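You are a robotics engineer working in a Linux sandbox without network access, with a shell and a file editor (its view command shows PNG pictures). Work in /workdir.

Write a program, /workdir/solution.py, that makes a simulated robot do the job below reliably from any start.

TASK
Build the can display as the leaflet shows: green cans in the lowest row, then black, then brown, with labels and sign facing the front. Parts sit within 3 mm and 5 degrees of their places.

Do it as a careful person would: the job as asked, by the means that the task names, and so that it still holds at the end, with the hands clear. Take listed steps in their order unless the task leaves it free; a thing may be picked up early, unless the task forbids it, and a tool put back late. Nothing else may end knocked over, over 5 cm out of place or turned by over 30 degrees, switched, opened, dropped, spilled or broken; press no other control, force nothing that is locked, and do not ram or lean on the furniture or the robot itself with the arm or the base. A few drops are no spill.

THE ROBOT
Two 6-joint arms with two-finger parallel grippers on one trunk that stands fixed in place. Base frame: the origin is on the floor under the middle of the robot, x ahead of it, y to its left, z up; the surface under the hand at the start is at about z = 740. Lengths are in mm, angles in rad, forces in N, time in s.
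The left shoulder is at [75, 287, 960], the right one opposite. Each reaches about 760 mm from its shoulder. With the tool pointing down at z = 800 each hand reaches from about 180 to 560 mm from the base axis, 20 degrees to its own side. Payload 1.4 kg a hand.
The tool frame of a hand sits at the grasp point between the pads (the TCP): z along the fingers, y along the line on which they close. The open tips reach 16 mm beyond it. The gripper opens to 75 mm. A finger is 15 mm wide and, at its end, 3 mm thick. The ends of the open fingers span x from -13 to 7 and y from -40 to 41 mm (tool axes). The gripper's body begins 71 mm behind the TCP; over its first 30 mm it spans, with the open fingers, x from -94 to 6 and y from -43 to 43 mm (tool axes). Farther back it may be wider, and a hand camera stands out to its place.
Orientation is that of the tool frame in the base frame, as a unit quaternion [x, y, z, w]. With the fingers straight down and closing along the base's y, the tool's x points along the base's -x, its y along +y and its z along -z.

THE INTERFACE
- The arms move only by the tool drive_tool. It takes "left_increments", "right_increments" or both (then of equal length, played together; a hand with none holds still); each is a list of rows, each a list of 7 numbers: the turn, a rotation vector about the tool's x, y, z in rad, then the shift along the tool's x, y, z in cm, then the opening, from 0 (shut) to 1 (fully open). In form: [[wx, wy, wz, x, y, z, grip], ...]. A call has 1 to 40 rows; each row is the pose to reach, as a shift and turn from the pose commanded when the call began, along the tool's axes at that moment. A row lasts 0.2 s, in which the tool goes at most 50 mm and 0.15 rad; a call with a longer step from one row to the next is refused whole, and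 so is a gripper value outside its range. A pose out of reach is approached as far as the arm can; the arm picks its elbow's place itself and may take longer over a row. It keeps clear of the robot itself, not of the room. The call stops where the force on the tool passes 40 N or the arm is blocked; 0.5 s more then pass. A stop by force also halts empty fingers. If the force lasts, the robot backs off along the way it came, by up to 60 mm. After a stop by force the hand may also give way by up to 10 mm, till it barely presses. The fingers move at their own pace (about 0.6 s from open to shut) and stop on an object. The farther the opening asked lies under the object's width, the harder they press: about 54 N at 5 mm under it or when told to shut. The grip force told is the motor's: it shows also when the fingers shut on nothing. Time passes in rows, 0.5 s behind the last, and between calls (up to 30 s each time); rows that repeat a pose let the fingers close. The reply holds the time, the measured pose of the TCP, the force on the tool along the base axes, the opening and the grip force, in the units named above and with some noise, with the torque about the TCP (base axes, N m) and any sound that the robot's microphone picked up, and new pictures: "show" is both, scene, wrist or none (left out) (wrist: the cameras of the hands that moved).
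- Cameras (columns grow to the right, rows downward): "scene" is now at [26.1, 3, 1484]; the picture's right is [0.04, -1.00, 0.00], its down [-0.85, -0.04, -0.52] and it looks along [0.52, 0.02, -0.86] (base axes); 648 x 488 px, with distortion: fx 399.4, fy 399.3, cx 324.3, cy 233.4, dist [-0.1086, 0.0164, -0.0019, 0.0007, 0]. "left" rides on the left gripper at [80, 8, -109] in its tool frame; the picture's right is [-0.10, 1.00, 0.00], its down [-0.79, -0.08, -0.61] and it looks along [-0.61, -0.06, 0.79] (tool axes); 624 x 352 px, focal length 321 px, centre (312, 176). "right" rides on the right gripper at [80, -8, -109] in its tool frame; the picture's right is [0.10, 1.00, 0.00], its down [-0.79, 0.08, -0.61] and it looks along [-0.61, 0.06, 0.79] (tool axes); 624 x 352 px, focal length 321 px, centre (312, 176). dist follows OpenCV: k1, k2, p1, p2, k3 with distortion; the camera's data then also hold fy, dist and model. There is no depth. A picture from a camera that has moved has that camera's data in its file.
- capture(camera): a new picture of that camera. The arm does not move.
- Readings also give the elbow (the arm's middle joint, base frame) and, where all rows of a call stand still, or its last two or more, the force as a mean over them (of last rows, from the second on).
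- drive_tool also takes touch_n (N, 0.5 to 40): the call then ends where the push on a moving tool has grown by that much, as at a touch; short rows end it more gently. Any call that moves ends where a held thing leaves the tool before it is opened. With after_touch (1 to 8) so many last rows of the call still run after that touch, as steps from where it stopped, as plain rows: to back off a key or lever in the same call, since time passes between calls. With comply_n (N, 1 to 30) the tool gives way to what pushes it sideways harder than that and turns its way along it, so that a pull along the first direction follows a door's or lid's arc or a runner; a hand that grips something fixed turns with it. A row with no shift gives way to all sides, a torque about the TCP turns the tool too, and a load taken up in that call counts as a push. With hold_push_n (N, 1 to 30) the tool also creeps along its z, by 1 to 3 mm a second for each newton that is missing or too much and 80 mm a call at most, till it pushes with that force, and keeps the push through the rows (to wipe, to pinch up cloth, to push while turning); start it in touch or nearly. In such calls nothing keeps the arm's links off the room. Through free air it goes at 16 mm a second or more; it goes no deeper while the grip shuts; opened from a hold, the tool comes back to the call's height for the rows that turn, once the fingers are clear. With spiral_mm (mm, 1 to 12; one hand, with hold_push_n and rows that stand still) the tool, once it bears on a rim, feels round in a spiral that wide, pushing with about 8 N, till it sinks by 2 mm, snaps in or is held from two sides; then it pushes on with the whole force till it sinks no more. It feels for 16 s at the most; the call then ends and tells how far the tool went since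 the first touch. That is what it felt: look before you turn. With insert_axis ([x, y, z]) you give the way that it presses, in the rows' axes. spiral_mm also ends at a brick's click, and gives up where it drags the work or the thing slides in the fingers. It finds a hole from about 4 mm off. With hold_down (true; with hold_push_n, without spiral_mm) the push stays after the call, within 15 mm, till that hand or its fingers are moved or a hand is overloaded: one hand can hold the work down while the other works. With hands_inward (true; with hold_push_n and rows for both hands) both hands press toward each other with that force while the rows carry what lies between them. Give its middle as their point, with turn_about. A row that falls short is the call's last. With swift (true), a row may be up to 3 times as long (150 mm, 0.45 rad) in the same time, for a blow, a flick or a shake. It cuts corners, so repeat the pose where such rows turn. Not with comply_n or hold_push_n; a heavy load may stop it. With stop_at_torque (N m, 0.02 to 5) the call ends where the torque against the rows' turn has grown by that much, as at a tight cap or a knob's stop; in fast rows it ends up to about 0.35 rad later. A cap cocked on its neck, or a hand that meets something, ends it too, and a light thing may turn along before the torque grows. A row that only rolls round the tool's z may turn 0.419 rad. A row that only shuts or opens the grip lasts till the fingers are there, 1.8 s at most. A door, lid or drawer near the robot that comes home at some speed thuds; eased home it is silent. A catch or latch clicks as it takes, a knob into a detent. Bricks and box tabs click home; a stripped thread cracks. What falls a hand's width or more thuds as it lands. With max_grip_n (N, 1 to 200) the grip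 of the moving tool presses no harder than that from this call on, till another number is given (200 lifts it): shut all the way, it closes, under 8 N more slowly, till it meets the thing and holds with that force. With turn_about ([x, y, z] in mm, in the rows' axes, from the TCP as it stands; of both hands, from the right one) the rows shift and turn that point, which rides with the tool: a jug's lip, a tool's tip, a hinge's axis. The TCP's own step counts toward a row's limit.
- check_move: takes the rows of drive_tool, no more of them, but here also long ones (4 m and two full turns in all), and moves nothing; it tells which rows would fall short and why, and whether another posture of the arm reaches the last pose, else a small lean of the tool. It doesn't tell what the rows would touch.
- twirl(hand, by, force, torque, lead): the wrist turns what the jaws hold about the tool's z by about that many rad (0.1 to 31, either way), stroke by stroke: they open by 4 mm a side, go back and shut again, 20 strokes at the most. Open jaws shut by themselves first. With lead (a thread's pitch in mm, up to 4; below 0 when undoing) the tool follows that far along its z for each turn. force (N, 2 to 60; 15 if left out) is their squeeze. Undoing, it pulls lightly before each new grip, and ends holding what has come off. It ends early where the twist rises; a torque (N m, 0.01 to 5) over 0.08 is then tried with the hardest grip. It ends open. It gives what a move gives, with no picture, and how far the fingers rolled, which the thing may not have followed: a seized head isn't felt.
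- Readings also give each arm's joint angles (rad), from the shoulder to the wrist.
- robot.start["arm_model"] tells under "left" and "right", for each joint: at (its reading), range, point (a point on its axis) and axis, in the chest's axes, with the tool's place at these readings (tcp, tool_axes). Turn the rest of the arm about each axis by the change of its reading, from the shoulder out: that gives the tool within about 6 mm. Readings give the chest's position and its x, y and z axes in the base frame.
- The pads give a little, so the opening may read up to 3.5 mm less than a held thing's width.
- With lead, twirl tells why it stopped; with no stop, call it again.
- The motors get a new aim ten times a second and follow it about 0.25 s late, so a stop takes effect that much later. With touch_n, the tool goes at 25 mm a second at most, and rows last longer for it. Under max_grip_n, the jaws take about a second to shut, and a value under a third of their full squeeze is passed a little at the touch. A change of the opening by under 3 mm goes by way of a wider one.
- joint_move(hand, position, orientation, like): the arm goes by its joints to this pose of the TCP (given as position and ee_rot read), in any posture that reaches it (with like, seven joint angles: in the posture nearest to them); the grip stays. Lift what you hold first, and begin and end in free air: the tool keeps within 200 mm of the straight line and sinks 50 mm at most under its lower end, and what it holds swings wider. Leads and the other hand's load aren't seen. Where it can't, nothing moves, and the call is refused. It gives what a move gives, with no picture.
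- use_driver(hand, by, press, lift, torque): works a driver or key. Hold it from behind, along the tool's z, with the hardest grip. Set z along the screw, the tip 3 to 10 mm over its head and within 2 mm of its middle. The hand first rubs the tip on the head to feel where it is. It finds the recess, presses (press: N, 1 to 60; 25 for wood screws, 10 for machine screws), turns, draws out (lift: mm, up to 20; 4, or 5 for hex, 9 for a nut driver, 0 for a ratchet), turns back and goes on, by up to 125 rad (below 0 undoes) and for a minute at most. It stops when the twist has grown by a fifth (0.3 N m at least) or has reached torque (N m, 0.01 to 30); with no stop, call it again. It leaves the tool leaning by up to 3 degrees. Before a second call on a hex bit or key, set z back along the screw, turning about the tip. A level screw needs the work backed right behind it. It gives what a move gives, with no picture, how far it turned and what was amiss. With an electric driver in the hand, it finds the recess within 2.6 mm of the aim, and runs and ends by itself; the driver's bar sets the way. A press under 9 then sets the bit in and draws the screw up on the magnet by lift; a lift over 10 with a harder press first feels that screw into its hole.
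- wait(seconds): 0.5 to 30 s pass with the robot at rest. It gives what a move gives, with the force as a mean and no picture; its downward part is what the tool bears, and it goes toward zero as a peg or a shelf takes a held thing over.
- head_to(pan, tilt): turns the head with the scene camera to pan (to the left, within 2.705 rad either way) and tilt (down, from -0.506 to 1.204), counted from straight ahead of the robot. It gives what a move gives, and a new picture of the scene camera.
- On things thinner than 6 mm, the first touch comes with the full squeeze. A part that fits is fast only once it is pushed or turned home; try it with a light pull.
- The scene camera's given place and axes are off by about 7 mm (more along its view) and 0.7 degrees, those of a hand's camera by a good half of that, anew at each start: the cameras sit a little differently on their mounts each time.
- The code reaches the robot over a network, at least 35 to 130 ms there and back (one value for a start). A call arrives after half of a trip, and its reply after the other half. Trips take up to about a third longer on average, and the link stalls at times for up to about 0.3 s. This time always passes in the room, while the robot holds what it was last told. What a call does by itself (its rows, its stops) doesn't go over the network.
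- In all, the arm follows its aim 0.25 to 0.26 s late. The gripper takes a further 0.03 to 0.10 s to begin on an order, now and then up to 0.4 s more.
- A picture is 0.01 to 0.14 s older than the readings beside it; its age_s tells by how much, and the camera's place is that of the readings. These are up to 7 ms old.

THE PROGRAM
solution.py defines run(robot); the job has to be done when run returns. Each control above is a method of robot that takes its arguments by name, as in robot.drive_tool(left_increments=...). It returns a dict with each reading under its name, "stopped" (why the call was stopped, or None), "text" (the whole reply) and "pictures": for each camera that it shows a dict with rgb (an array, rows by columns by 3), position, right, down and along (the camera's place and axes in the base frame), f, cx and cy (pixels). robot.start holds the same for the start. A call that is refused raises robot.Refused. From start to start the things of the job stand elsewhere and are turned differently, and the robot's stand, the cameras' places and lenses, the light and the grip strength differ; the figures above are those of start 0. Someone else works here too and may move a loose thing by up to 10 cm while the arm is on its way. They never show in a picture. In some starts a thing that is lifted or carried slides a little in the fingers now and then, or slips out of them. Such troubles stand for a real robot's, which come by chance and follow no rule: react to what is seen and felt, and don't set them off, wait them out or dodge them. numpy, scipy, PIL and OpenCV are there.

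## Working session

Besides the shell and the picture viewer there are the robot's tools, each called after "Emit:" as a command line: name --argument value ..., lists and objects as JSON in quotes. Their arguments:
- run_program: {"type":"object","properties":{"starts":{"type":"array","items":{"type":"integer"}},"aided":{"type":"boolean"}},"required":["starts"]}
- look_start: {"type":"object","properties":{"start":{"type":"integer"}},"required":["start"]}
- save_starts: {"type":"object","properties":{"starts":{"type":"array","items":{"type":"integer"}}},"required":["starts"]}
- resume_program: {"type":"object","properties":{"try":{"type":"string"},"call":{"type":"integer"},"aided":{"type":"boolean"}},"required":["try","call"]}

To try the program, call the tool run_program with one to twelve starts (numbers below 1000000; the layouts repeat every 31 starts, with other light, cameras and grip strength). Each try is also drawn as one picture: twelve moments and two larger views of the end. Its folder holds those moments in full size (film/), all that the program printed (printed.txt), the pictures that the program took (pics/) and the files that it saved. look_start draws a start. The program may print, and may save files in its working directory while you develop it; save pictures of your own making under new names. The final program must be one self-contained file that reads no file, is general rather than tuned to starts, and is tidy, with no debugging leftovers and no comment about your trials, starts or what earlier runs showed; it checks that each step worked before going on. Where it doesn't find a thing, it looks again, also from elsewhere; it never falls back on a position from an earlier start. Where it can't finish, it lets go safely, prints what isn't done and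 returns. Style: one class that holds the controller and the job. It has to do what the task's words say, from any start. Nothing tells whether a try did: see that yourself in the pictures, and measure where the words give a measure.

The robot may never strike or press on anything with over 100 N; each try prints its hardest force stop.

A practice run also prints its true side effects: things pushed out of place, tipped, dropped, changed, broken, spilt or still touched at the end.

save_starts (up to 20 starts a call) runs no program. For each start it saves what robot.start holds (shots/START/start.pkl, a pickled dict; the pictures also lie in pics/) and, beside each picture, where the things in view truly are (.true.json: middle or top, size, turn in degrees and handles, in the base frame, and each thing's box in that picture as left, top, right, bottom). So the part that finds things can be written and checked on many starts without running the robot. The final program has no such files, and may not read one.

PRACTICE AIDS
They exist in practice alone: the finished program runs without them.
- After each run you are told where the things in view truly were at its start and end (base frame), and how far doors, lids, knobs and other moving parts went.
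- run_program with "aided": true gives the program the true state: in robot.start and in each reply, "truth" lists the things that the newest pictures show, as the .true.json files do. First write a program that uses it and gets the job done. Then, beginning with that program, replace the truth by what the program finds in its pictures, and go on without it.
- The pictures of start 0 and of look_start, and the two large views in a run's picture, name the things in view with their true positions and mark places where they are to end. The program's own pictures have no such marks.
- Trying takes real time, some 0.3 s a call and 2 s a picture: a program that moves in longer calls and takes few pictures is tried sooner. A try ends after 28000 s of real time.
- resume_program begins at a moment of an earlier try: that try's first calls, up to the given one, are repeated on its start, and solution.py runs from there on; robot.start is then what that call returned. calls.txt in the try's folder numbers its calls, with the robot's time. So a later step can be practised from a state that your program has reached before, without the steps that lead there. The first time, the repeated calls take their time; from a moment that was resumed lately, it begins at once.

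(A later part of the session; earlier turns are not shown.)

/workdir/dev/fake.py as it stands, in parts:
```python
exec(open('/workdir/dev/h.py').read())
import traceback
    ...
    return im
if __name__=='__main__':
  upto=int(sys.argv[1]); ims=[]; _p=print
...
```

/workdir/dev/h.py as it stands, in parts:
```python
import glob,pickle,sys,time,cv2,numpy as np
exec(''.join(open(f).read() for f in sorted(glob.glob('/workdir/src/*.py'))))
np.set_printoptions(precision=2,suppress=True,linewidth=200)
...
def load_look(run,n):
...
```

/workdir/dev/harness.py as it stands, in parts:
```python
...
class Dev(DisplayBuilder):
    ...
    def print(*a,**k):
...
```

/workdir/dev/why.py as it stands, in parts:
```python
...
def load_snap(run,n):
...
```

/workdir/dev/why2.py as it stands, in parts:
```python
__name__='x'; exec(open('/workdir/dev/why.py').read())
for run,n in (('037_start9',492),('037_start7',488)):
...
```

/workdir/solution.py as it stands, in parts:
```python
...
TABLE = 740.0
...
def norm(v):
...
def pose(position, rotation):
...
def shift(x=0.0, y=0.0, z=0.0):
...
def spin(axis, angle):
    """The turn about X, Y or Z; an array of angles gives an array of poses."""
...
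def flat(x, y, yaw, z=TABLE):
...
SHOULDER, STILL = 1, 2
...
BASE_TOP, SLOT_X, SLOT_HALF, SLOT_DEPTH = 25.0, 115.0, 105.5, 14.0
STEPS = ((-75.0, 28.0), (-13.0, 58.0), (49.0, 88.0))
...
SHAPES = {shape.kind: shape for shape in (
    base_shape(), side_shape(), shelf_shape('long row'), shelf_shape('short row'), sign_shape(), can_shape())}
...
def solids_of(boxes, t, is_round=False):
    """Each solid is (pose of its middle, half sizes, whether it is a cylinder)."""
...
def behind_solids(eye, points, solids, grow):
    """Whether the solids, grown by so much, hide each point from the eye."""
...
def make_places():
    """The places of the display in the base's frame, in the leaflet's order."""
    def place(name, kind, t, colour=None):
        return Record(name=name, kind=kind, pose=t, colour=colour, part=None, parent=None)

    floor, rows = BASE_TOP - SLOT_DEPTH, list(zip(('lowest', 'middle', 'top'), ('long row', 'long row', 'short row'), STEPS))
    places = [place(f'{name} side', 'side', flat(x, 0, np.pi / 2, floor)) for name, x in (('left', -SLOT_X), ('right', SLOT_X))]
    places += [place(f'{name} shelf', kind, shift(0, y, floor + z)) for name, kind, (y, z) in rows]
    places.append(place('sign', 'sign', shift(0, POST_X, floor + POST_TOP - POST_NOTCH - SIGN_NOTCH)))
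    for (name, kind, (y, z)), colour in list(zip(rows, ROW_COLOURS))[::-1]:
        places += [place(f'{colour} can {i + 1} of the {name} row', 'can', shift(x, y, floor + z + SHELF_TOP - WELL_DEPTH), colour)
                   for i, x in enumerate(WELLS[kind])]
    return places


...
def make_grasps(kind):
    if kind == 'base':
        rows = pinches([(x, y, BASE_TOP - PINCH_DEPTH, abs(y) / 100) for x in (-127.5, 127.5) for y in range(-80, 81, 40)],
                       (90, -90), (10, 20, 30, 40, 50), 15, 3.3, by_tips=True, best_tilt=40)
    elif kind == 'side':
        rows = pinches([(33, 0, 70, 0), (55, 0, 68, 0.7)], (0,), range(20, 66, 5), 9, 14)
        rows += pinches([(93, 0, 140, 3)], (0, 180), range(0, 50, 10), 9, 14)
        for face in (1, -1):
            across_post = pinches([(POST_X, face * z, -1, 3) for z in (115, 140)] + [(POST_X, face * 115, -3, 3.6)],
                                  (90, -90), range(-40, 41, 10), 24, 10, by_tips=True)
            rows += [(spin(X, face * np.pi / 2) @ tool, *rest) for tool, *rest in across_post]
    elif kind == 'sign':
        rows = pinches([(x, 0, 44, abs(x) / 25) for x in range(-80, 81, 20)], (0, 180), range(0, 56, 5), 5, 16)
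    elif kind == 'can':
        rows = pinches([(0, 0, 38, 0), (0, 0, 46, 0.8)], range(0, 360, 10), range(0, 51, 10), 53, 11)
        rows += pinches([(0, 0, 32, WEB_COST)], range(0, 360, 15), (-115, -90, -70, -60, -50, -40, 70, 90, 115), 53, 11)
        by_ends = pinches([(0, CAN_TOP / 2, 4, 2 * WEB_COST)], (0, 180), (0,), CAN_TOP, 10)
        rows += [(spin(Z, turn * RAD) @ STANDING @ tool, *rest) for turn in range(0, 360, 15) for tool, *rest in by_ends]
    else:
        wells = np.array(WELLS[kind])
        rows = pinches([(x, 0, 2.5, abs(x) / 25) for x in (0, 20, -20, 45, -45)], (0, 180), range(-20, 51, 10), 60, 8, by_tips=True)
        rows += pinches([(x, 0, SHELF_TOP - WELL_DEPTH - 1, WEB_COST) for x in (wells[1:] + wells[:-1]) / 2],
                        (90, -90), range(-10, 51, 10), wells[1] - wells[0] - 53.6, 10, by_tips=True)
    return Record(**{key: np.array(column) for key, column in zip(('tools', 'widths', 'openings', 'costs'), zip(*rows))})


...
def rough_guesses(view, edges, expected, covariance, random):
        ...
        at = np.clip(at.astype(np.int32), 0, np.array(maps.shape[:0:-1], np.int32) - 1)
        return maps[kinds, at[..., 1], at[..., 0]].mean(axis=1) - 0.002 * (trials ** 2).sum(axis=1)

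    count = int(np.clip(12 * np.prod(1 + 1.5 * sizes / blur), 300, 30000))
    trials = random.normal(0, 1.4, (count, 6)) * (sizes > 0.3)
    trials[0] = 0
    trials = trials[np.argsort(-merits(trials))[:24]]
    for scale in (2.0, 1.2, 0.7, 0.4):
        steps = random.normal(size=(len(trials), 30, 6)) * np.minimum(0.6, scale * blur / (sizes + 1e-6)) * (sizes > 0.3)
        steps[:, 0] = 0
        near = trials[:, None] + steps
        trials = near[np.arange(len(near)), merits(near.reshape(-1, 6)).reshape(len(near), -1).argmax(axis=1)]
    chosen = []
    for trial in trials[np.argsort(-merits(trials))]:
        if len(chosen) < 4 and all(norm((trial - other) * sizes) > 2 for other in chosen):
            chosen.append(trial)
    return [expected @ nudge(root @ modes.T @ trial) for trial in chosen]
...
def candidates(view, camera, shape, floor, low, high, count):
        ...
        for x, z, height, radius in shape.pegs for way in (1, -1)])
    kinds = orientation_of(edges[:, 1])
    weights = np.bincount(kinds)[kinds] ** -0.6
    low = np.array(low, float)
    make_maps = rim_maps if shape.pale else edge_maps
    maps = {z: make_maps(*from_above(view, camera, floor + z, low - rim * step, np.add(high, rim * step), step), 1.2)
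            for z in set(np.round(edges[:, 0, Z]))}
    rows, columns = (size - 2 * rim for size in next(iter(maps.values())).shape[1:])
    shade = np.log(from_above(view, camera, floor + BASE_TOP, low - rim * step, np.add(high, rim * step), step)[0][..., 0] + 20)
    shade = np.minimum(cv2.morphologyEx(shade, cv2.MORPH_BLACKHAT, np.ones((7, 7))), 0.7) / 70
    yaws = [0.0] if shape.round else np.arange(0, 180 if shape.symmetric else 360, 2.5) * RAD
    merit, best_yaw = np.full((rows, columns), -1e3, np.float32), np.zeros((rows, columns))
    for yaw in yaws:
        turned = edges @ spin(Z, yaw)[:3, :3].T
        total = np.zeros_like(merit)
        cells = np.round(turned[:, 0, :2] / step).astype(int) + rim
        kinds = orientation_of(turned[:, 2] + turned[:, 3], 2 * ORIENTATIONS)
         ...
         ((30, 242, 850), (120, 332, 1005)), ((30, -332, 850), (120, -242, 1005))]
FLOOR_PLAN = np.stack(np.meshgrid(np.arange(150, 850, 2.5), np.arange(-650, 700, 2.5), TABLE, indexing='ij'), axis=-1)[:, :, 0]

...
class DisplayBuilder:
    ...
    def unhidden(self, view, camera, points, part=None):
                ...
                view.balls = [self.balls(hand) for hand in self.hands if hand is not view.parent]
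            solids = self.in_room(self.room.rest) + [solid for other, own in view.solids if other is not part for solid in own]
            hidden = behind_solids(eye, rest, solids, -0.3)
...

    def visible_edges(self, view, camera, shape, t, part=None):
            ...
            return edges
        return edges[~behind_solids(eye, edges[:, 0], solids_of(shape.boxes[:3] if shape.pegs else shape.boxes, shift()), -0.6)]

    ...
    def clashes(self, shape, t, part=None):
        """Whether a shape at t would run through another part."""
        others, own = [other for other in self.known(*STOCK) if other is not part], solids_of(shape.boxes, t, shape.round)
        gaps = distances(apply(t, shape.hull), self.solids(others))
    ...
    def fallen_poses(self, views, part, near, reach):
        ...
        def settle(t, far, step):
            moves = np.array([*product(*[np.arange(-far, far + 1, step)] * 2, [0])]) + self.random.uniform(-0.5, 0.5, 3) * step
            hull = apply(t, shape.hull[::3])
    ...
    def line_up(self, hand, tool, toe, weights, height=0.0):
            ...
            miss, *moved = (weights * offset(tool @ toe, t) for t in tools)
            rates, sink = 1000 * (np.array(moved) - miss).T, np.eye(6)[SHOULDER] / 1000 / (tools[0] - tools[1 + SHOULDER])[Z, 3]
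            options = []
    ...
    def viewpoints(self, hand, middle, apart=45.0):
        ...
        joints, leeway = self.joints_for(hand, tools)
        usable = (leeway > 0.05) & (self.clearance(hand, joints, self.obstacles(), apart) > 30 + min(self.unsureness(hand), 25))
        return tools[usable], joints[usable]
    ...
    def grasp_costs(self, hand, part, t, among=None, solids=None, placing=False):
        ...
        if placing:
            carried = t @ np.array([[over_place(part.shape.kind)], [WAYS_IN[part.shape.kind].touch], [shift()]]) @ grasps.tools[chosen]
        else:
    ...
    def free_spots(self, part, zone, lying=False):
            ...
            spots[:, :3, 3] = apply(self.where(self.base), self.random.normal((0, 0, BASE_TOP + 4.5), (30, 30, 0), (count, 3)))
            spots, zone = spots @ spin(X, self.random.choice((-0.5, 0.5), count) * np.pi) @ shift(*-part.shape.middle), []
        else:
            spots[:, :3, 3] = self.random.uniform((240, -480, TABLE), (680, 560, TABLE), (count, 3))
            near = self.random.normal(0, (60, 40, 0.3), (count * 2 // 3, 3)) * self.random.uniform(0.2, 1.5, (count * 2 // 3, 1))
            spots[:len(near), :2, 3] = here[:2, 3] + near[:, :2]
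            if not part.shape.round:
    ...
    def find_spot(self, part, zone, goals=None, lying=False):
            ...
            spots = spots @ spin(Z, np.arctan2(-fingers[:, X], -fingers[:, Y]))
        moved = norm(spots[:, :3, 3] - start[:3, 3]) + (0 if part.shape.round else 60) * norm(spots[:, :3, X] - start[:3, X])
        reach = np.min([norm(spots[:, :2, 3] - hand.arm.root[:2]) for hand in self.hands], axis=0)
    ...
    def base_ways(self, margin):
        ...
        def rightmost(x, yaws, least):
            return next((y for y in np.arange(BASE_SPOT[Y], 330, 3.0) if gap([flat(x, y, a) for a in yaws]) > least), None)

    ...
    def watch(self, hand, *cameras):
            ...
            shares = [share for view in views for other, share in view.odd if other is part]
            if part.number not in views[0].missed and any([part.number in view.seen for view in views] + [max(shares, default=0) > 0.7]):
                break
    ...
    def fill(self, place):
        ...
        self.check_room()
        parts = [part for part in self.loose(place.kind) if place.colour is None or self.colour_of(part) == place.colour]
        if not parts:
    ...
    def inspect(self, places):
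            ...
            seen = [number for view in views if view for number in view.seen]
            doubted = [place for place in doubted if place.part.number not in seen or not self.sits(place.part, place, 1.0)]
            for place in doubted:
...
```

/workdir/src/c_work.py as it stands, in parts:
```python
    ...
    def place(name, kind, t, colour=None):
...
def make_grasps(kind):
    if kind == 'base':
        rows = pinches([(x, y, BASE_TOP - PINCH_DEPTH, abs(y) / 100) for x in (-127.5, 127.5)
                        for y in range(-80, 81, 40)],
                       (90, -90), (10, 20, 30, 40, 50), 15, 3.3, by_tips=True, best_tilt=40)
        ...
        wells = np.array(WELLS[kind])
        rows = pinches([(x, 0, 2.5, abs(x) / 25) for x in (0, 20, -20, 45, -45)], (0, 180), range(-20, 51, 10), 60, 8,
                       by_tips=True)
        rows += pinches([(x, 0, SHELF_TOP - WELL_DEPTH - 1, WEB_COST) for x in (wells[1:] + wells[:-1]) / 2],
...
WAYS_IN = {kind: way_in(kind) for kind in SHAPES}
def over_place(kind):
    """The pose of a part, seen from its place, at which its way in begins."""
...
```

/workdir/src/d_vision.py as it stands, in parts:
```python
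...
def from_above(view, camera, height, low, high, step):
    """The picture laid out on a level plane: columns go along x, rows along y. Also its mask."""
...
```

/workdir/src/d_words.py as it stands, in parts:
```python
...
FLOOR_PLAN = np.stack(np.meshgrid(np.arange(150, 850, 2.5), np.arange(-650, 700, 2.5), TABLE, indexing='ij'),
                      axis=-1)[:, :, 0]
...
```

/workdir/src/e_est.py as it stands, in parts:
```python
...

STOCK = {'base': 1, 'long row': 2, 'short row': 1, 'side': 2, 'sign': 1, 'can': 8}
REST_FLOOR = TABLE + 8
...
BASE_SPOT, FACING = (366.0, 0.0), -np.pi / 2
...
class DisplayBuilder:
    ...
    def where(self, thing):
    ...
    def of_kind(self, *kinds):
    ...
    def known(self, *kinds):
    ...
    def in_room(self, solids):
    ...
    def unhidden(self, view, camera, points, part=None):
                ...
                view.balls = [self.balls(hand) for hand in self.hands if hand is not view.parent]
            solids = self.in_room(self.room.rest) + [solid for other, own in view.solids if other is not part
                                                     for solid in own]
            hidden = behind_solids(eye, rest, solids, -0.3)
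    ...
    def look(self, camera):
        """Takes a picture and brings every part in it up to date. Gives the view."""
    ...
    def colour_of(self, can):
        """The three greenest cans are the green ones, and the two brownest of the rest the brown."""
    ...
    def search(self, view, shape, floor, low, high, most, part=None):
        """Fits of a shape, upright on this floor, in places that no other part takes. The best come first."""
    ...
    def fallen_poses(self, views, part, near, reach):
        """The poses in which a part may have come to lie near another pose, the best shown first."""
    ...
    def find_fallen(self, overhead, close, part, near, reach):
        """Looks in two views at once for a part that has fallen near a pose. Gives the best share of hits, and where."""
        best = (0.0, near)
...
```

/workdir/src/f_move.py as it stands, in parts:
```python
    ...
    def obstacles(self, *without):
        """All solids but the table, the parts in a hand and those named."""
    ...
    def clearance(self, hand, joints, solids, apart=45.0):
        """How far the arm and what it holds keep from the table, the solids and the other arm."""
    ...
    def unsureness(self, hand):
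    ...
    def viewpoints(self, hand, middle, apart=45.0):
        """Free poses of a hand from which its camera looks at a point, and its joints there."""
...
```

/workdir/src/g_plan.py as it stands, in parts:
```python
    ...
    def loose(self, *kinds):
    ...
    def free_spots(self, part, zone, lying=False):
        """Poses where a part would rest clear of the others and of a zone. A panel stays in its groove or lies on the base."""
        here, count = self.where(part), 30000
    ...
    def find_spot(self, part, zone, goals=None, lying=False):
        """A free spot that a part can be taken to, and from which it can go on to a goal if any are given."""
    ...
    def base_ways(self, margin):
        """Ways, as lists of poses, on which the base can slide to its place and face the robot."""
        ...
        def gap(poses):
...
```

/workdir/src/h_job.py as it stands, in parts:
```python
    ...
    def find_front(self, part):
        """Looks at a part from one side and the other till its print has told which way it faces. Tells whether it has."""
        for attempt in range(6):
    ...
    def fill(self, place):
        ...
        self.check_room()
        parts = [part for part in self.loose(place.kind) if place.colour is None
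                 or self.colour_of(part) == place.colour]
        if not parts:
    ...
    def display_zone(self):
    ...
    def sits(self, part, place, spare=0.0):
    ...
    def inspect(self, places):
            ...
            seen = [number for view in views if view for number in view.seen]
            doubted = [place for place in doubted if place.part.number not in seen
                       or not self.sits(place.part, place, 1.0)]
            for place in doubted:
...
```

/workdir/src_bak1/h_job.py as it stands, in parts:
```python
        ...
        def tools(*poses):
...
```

```bash
cd /workdir; cat > dev/t2.py <<'E'
import re
def S(f,a,b):
    f='src/'+f; s=open(f).read(); pat=r'\s+'.join(map(re.escape,a.split())); m=re.findall(pat,s); assert len(m)==1,(f,a,len(m)); open(f,'w').write(re.sub(pat,lambda _:b,s))
S('c_work.py',"floor, rows = BASE_TOP - SLOT_DEPTH, list(zip(('lowest', 'middle', 'top'), ('long row', 'long row', 'short row'), STEPS))","floor = BASE_TOP - SLOT_DEPTH\n    rows = list(zip(('lowest', 'middle', 'top'), ('long row', 'long row', 'short row'), STEPS))")
S('c_work.py',"abs(y) / 100) for x in (-127.5, 127.5) for y in range(-80, 81, 40)],","abs(y) / 100)\n                        for x in (-127.5, 127.5) for y in range(-80, 81, 40)],")
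S('c_work.py',"*rest) for turn in range(0, 360, 15) for tool, *rest in by_ends]","*rest)\n                 for turn in range(0, 360, 15) for tool, *rest in by_ends]")
S('c_work.py',"(0, 20, -20, 45, -45)], (0, 180), range(-20, 51, 10), 60, 8, by_tips=True)","(0, 20, -20, 45, -45)],\n                       (0, 180), range(-20, 51, 10), 60, 8, by_tips=True)")
S('d_vision.py',"steps = random.normal(size=(len(trials), 30, 6)) * np.minimum(0.6, scale * blur / (sizes + 1e-6)) * (sizes > 0.3)","scatter = np.minimum(0.6, scale * blur / (sizes + 1e-6)) * (sizes > 0.3)\n        steps = random.normal(size=(len(trials), 30, 6)) * scatter")
S('d_vision.py',"shade = np.log(from_above(view, camera, floor + BASE_TOP, low - rim * step, np.add(high, rim * step), step)[0][..., 0] + 20)","shade = np.log(from_above(view, camera, floor + BASE_TOP, *area, step)[0][..., 0] + 20)")
S('d_vision.py',"maps = {z: make_maps(*from_above(view, camera, floor + z, low - rim * step, np.add(high, rim * step), step), 1.2) for z in set(np.round(edges[:, 0, Z]))}","area = low - rim * step, np.add(high, rim * step)\n    maps = {z: make_maps(*from_above(view, camera, floor + z, *area, step), 1.2) for z in set(np.round(edges[:, 0, Z]))}")
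S('d_words.py',"FLOOR_PLAN = np.stack(np.meshgrid(np.arange(150, 850, 2.5), np.arange(-650, 700, 2.5), TABLE, indexing='ij'), axis=-1)[:, :, 0]","FLOOR_PLAN = np.array([[(x, y, TABLE) for y in np.arange(-650, 700, 2.5)] for x in np.arange(150, 850, 2.5)])")
S('e_est.py',"solids = self.in_room(self.room.rest) + [solid for other, own in view.solids if other is not part for solid in own]","solids = self.in_room(self.room.rest)\n            solids += [solid for other, own in view.solids if other is not part for solid in own]")
S('e_est.py',"return edges[~behind_solids(eye, edges[:, 0], solids_of(shape.boxes[:3] if shape.pegs else shape.boxes, shift()), -0.6)]","body = solids_of(shape.boxes[:3] if shape.pegs else shape.boxes, shift())\n        return edges[~behind_solids(eye, edges[:, 0], body, -0.6)]")
S('e_est.py',"others, own = [other for other in self.known(*STOCK) if other is not part], solids_of(shape.boxes, t, shape.round)","others = [other for other in self.known(*STOCK) if other is not part]\n        own = solids_of(shape.boxes, t, shape.round)")
S('e_est.py',"moves = np.array([*product(*[np.arange(-far, far + 1, step)] * 2, [0])]) + self.random.uniform(-0.5, 0.5, 3) * step","ticks = np.arange(-far, far + 1, step)\n            moves = np.array([*product(ticks, ticks, [0])]) + self.random.uniform(-0.5, 0.5, 3) * step")
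S('e_est.py',"Looks in two views at once for a part that has fallen near a pose. Gives the best share of hits, and where.","Looks in two views for a part that has fallen near a pose. Gives the best share of hits, and where.")
S('f_move.py',"rates, sink = 1000 * (np.array(moved) - miss).T, np.eye(6)[SHOULDER] / 1000 / (tools[0] - tools[1 + SHOULDER])[Z, 3]","rates = 1000 * (np.array(moved) - miss).T\n            sink = np.eye(6)[SHOULDER] / 1000 / (tools[0] - tools[1 + SHOULDER])[Z, 3]")
S('f_move.py',"usable = (leeway > 0.05) & (self.clearance(hand, joints, self.obstacles(), apart) > 30 + min(self.unsureness(hand), 25))","gaps = self.clearance(hand, joints, self.obstacles(), apart)\n        usable = (leeway > 0.05) & (gaps > 30 + min(self.unsureness(hand), 25))")
S('g_plan.py',"carried = t @ np.array([[over_place(part.shape.kind)], [WAYS_IN[part.shape.kind].touch], [shift()]]) @ grasps.tools[chosen]","stages = np.array([over_place(part.shape.kind), WAYS_IN[part.shape.kind].touch, shift()])\n            carried = t @ stages[:, None] @ grasps.tools[chosen]")
S('g_plan.py',"Poses where a part would rest clear of the others and of a zone. A panel stays in its groove or lies on the base.","Where a part would rest clear of the others and a zone. A panel stays in its groove or lies on the base.")
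S('g_plan.py',"spots, zone = spots @ spin(X, self.random.choice((-0.5, 0.5), count) * np.pi) @ shift(*-part.shape.middle), []","faces = spin(X, self.random.choice((-0.5, 0.5), count) * np.pi)\n            spots, zone = spots @ faces @ shift(*-part.shape.middle), []")
S('g_plan.py',"near = self.random.normal(0, (60, 40, 0.3), (count * 2 // 3, 3)) * self.random.uniform(0.2, 1.5, (count * 2 // 3, 1))","near = self.random.normal(0, (60, 40, 0.3), (count * 2 // 3, 3))\n            near *= self.random.uniform(0.2, 1.5, (len(near), 1))")
S('g_plan.py',"moved = norm(spots[:, :3, 3] - start[:3, 3]) + (0 if part.shape.round else 60) * norm(spots[:, :3, X] - start[:3, X])","turned = 0 if part.shape.round else norm(spots[:, :3, X] - start[:3, X])\n        moved = norm(spots[:, :3, 3] - start[:3, 3]) + 60 * turned")
S('g_plan.py',"return next((y for y in np.arange(BASE_SPOT[Y], 330, 3.0) if gap([flat(x, y, a) for a in yaws]) > least), None)","free = (y for y in np.arange(BASE_SPOT[Y], 330, 3.0) if gap([flat(x, y, a) for a in yaws]) > least)\n            return next(free, None)")
S('h_job.py',"Looks at a part from one side and the other till its print has told which way it faces. Tells whether it has.","Looks at a part from both sides till its print has told which way it faces. Tells whether it has.")
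S('h_job.py',"if part.number not in views[0].missed and any([part.number in view.seen for view in views] + [max(shares, default=0) > 0.7]):","found = any(part.number in view.seen for view in views) or max(shares, default=0) > 0.7\n            if found and part.number not in views[0].missed:")
S('h_job.py',"parts = [part for part in self.loose(place.kind) if place.colour is None or self.colour_of(part) == place.colour]","parts = [part for part in self.loose(place.kind)\n                 if place.colour is None or self.colour_of(part) == place.colour]")
S('h_job.py',"doubted = [place for place in doubted if place.part.number not in seen or not self.sits(place.part, place, 1.0)]","doubted = [place for place in doubted\n                       if place.part.number not in seen or not self.sits(place.part, place, 1.0)]")
E
python dev/t2.py && cat src/*.py > solution.py && python dev/lint.py && awk 'length>120' solution.py; export OMP_NUM_THREADS=1 OPENBLAS_NUM_THREADS=1
cat > dev/t1.py <<'E'
import glob,sys,hashlib
src=open('/workdir/dev/why.py').read().split('if __name__')[0].replace("exec(open('/workdir/dev/h.py').read())","")
exec(open('/workdir/dev/h.py').read().replace('/workdir/src/','/workdir/%s/'%sys.argv[1])); exec(src)
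out=[FLOOR_PLAN.sum(),FLOOR_PLAN.shape]
for run,n in (('043_start238',4),('043_start238',519),('043_start238',527),('043_start222',108)):
    b,cam,T=load_look(run,n); v=b.look(cam); out.append(sum(b.where(p).sum() for p in b.parts))
b,cam,T=load_look('043_start238',527); v=b.look(cam); p=b.parts[14]
out.append(np.sum(b.fallen_poses([v],p,b.where(p),40)[0]))
b,cam,T=load_look('043_start222',108); v=b.look(cam); out.append(sum(f.place.sum()+f.share for f in b.search(v,SHAPES['base'],TABLE,(300,-100),(700,300),1,b.base)))
b=load_snap('042_start132',242); b.setbacks=3
p,=b.loose('short row'); goal=b.where(b.base)@b.places[4].pose; out.append(b.find_spot(p,b.display_zone(),[goal])[0])
out.append(b.viewpoints(b.left,goal[:3,3])[0].sum()); out.append(len(b.base_ways(10)[0])); s=b.of_kind('side')[0]; out.append(b.free_spots(s,[]).sum())
print(out)
E
(python dev/t1.py src > /tmp/a.txt 2>&1 & python dev/t1.py src_bak10 > /tmp/b.txt 2>&1; wait); cat /tmp/a.txt /tmp/b.txt; python dev/fake.py 14 2 | cut -c1-700
```

```text
unused def __init__
2505 lines; longest 120 over 130: 0 classes ['DisplayBuilder']
Traceback (most recent call last):
  File "/workdir/dev/t1.py", line 6, in <module>
    b,cam,T=load_look(run,n); v=b.look(cam); out.append(sum(b.where(p).sum() for p in b.parts))
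            ~~~~~~~~~^^^^^^^
  File "<string>", line 28, in load_look
FileNotFoundError: [Errno 2] No such file or directory: '/workdir/runs/043_start238/look_519.pkl'
Traceback (most recent call last):
  File "/workdir/dev/t1.py", line 6, in <module>
    b,cam,T=load_look(run,n); v=b.look(cam); out.append(sum(b.where(p).sum() for p in b.parts))
            ~~~~~~~~~^^^^^^^
  File "<string>", line 28, in load_look
FileNotFoundError: [Errno 2] No such file or directory: '/workdir/runs/043_start238/look_519.pkl'
2 OK 22s cpu, 415 s, 102 looks: [shunt(308,307)>(257,328) L:lo3/0$2] [shunt(434,315)>(434,338) L:lo7/0$1] [shunt(595,251)>(592,283) L:sh11/30$12] L:ba0/30 drag(366,0,-90) | R:si1/40$5 | R:si2/40$4 | L:lo7/0$2 | L:lo3/0$2 | L:sh11/30$6 | R:si14/30$5 | R:ca12/40$8 | R:ca13/40$5 | R:ca9/30$4 | R:ca10/30$6 | R:ca8/10$11 | R:ca5/20$3 | R:ca4/10$8 | [shunt(655,-300)>(500,-369) R:ca6/30$3] R:ca6/20$3
```

```bash
cd /workdir; export OMP_NUM_THREADS=1 OPENBLAS_NUM_THREADS=1; sed -i "s/('043_start238',519),//" dev/t1.py; (python dev/t1.py src > /tmp/a.txt 2>&1 & python dev/t1.py src_bak10 > /tmp/b.txt 2>&1; wait); cat /tmp/a.txt /tmp/b.txt; cmp <(cat src/*.py) solution.py && echo same
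```

```text
[np.float64(190890000.0), (280, 540, 3), 0, np.float64(17525.49708566195), np.float64(17262.917514538287), np.float64(1076.6494268226409), np.float64(1369.1627854805863), np.float64(18.236802192206568), np.float64(44214.850680339245), 4, np.float64(5172296.400966965)]
[np.float64(190890000.0), (280, 540, 3), 0, np.float64(17525.49708566195), np.float64(17262.917514538287), np.float64(1076.6494268226409), np.float64(1369.1627854805863), np.float64(18.236802192206568), np.float64(44214.850680339245), 4, np.float64(5172296.400966965)]
same
```

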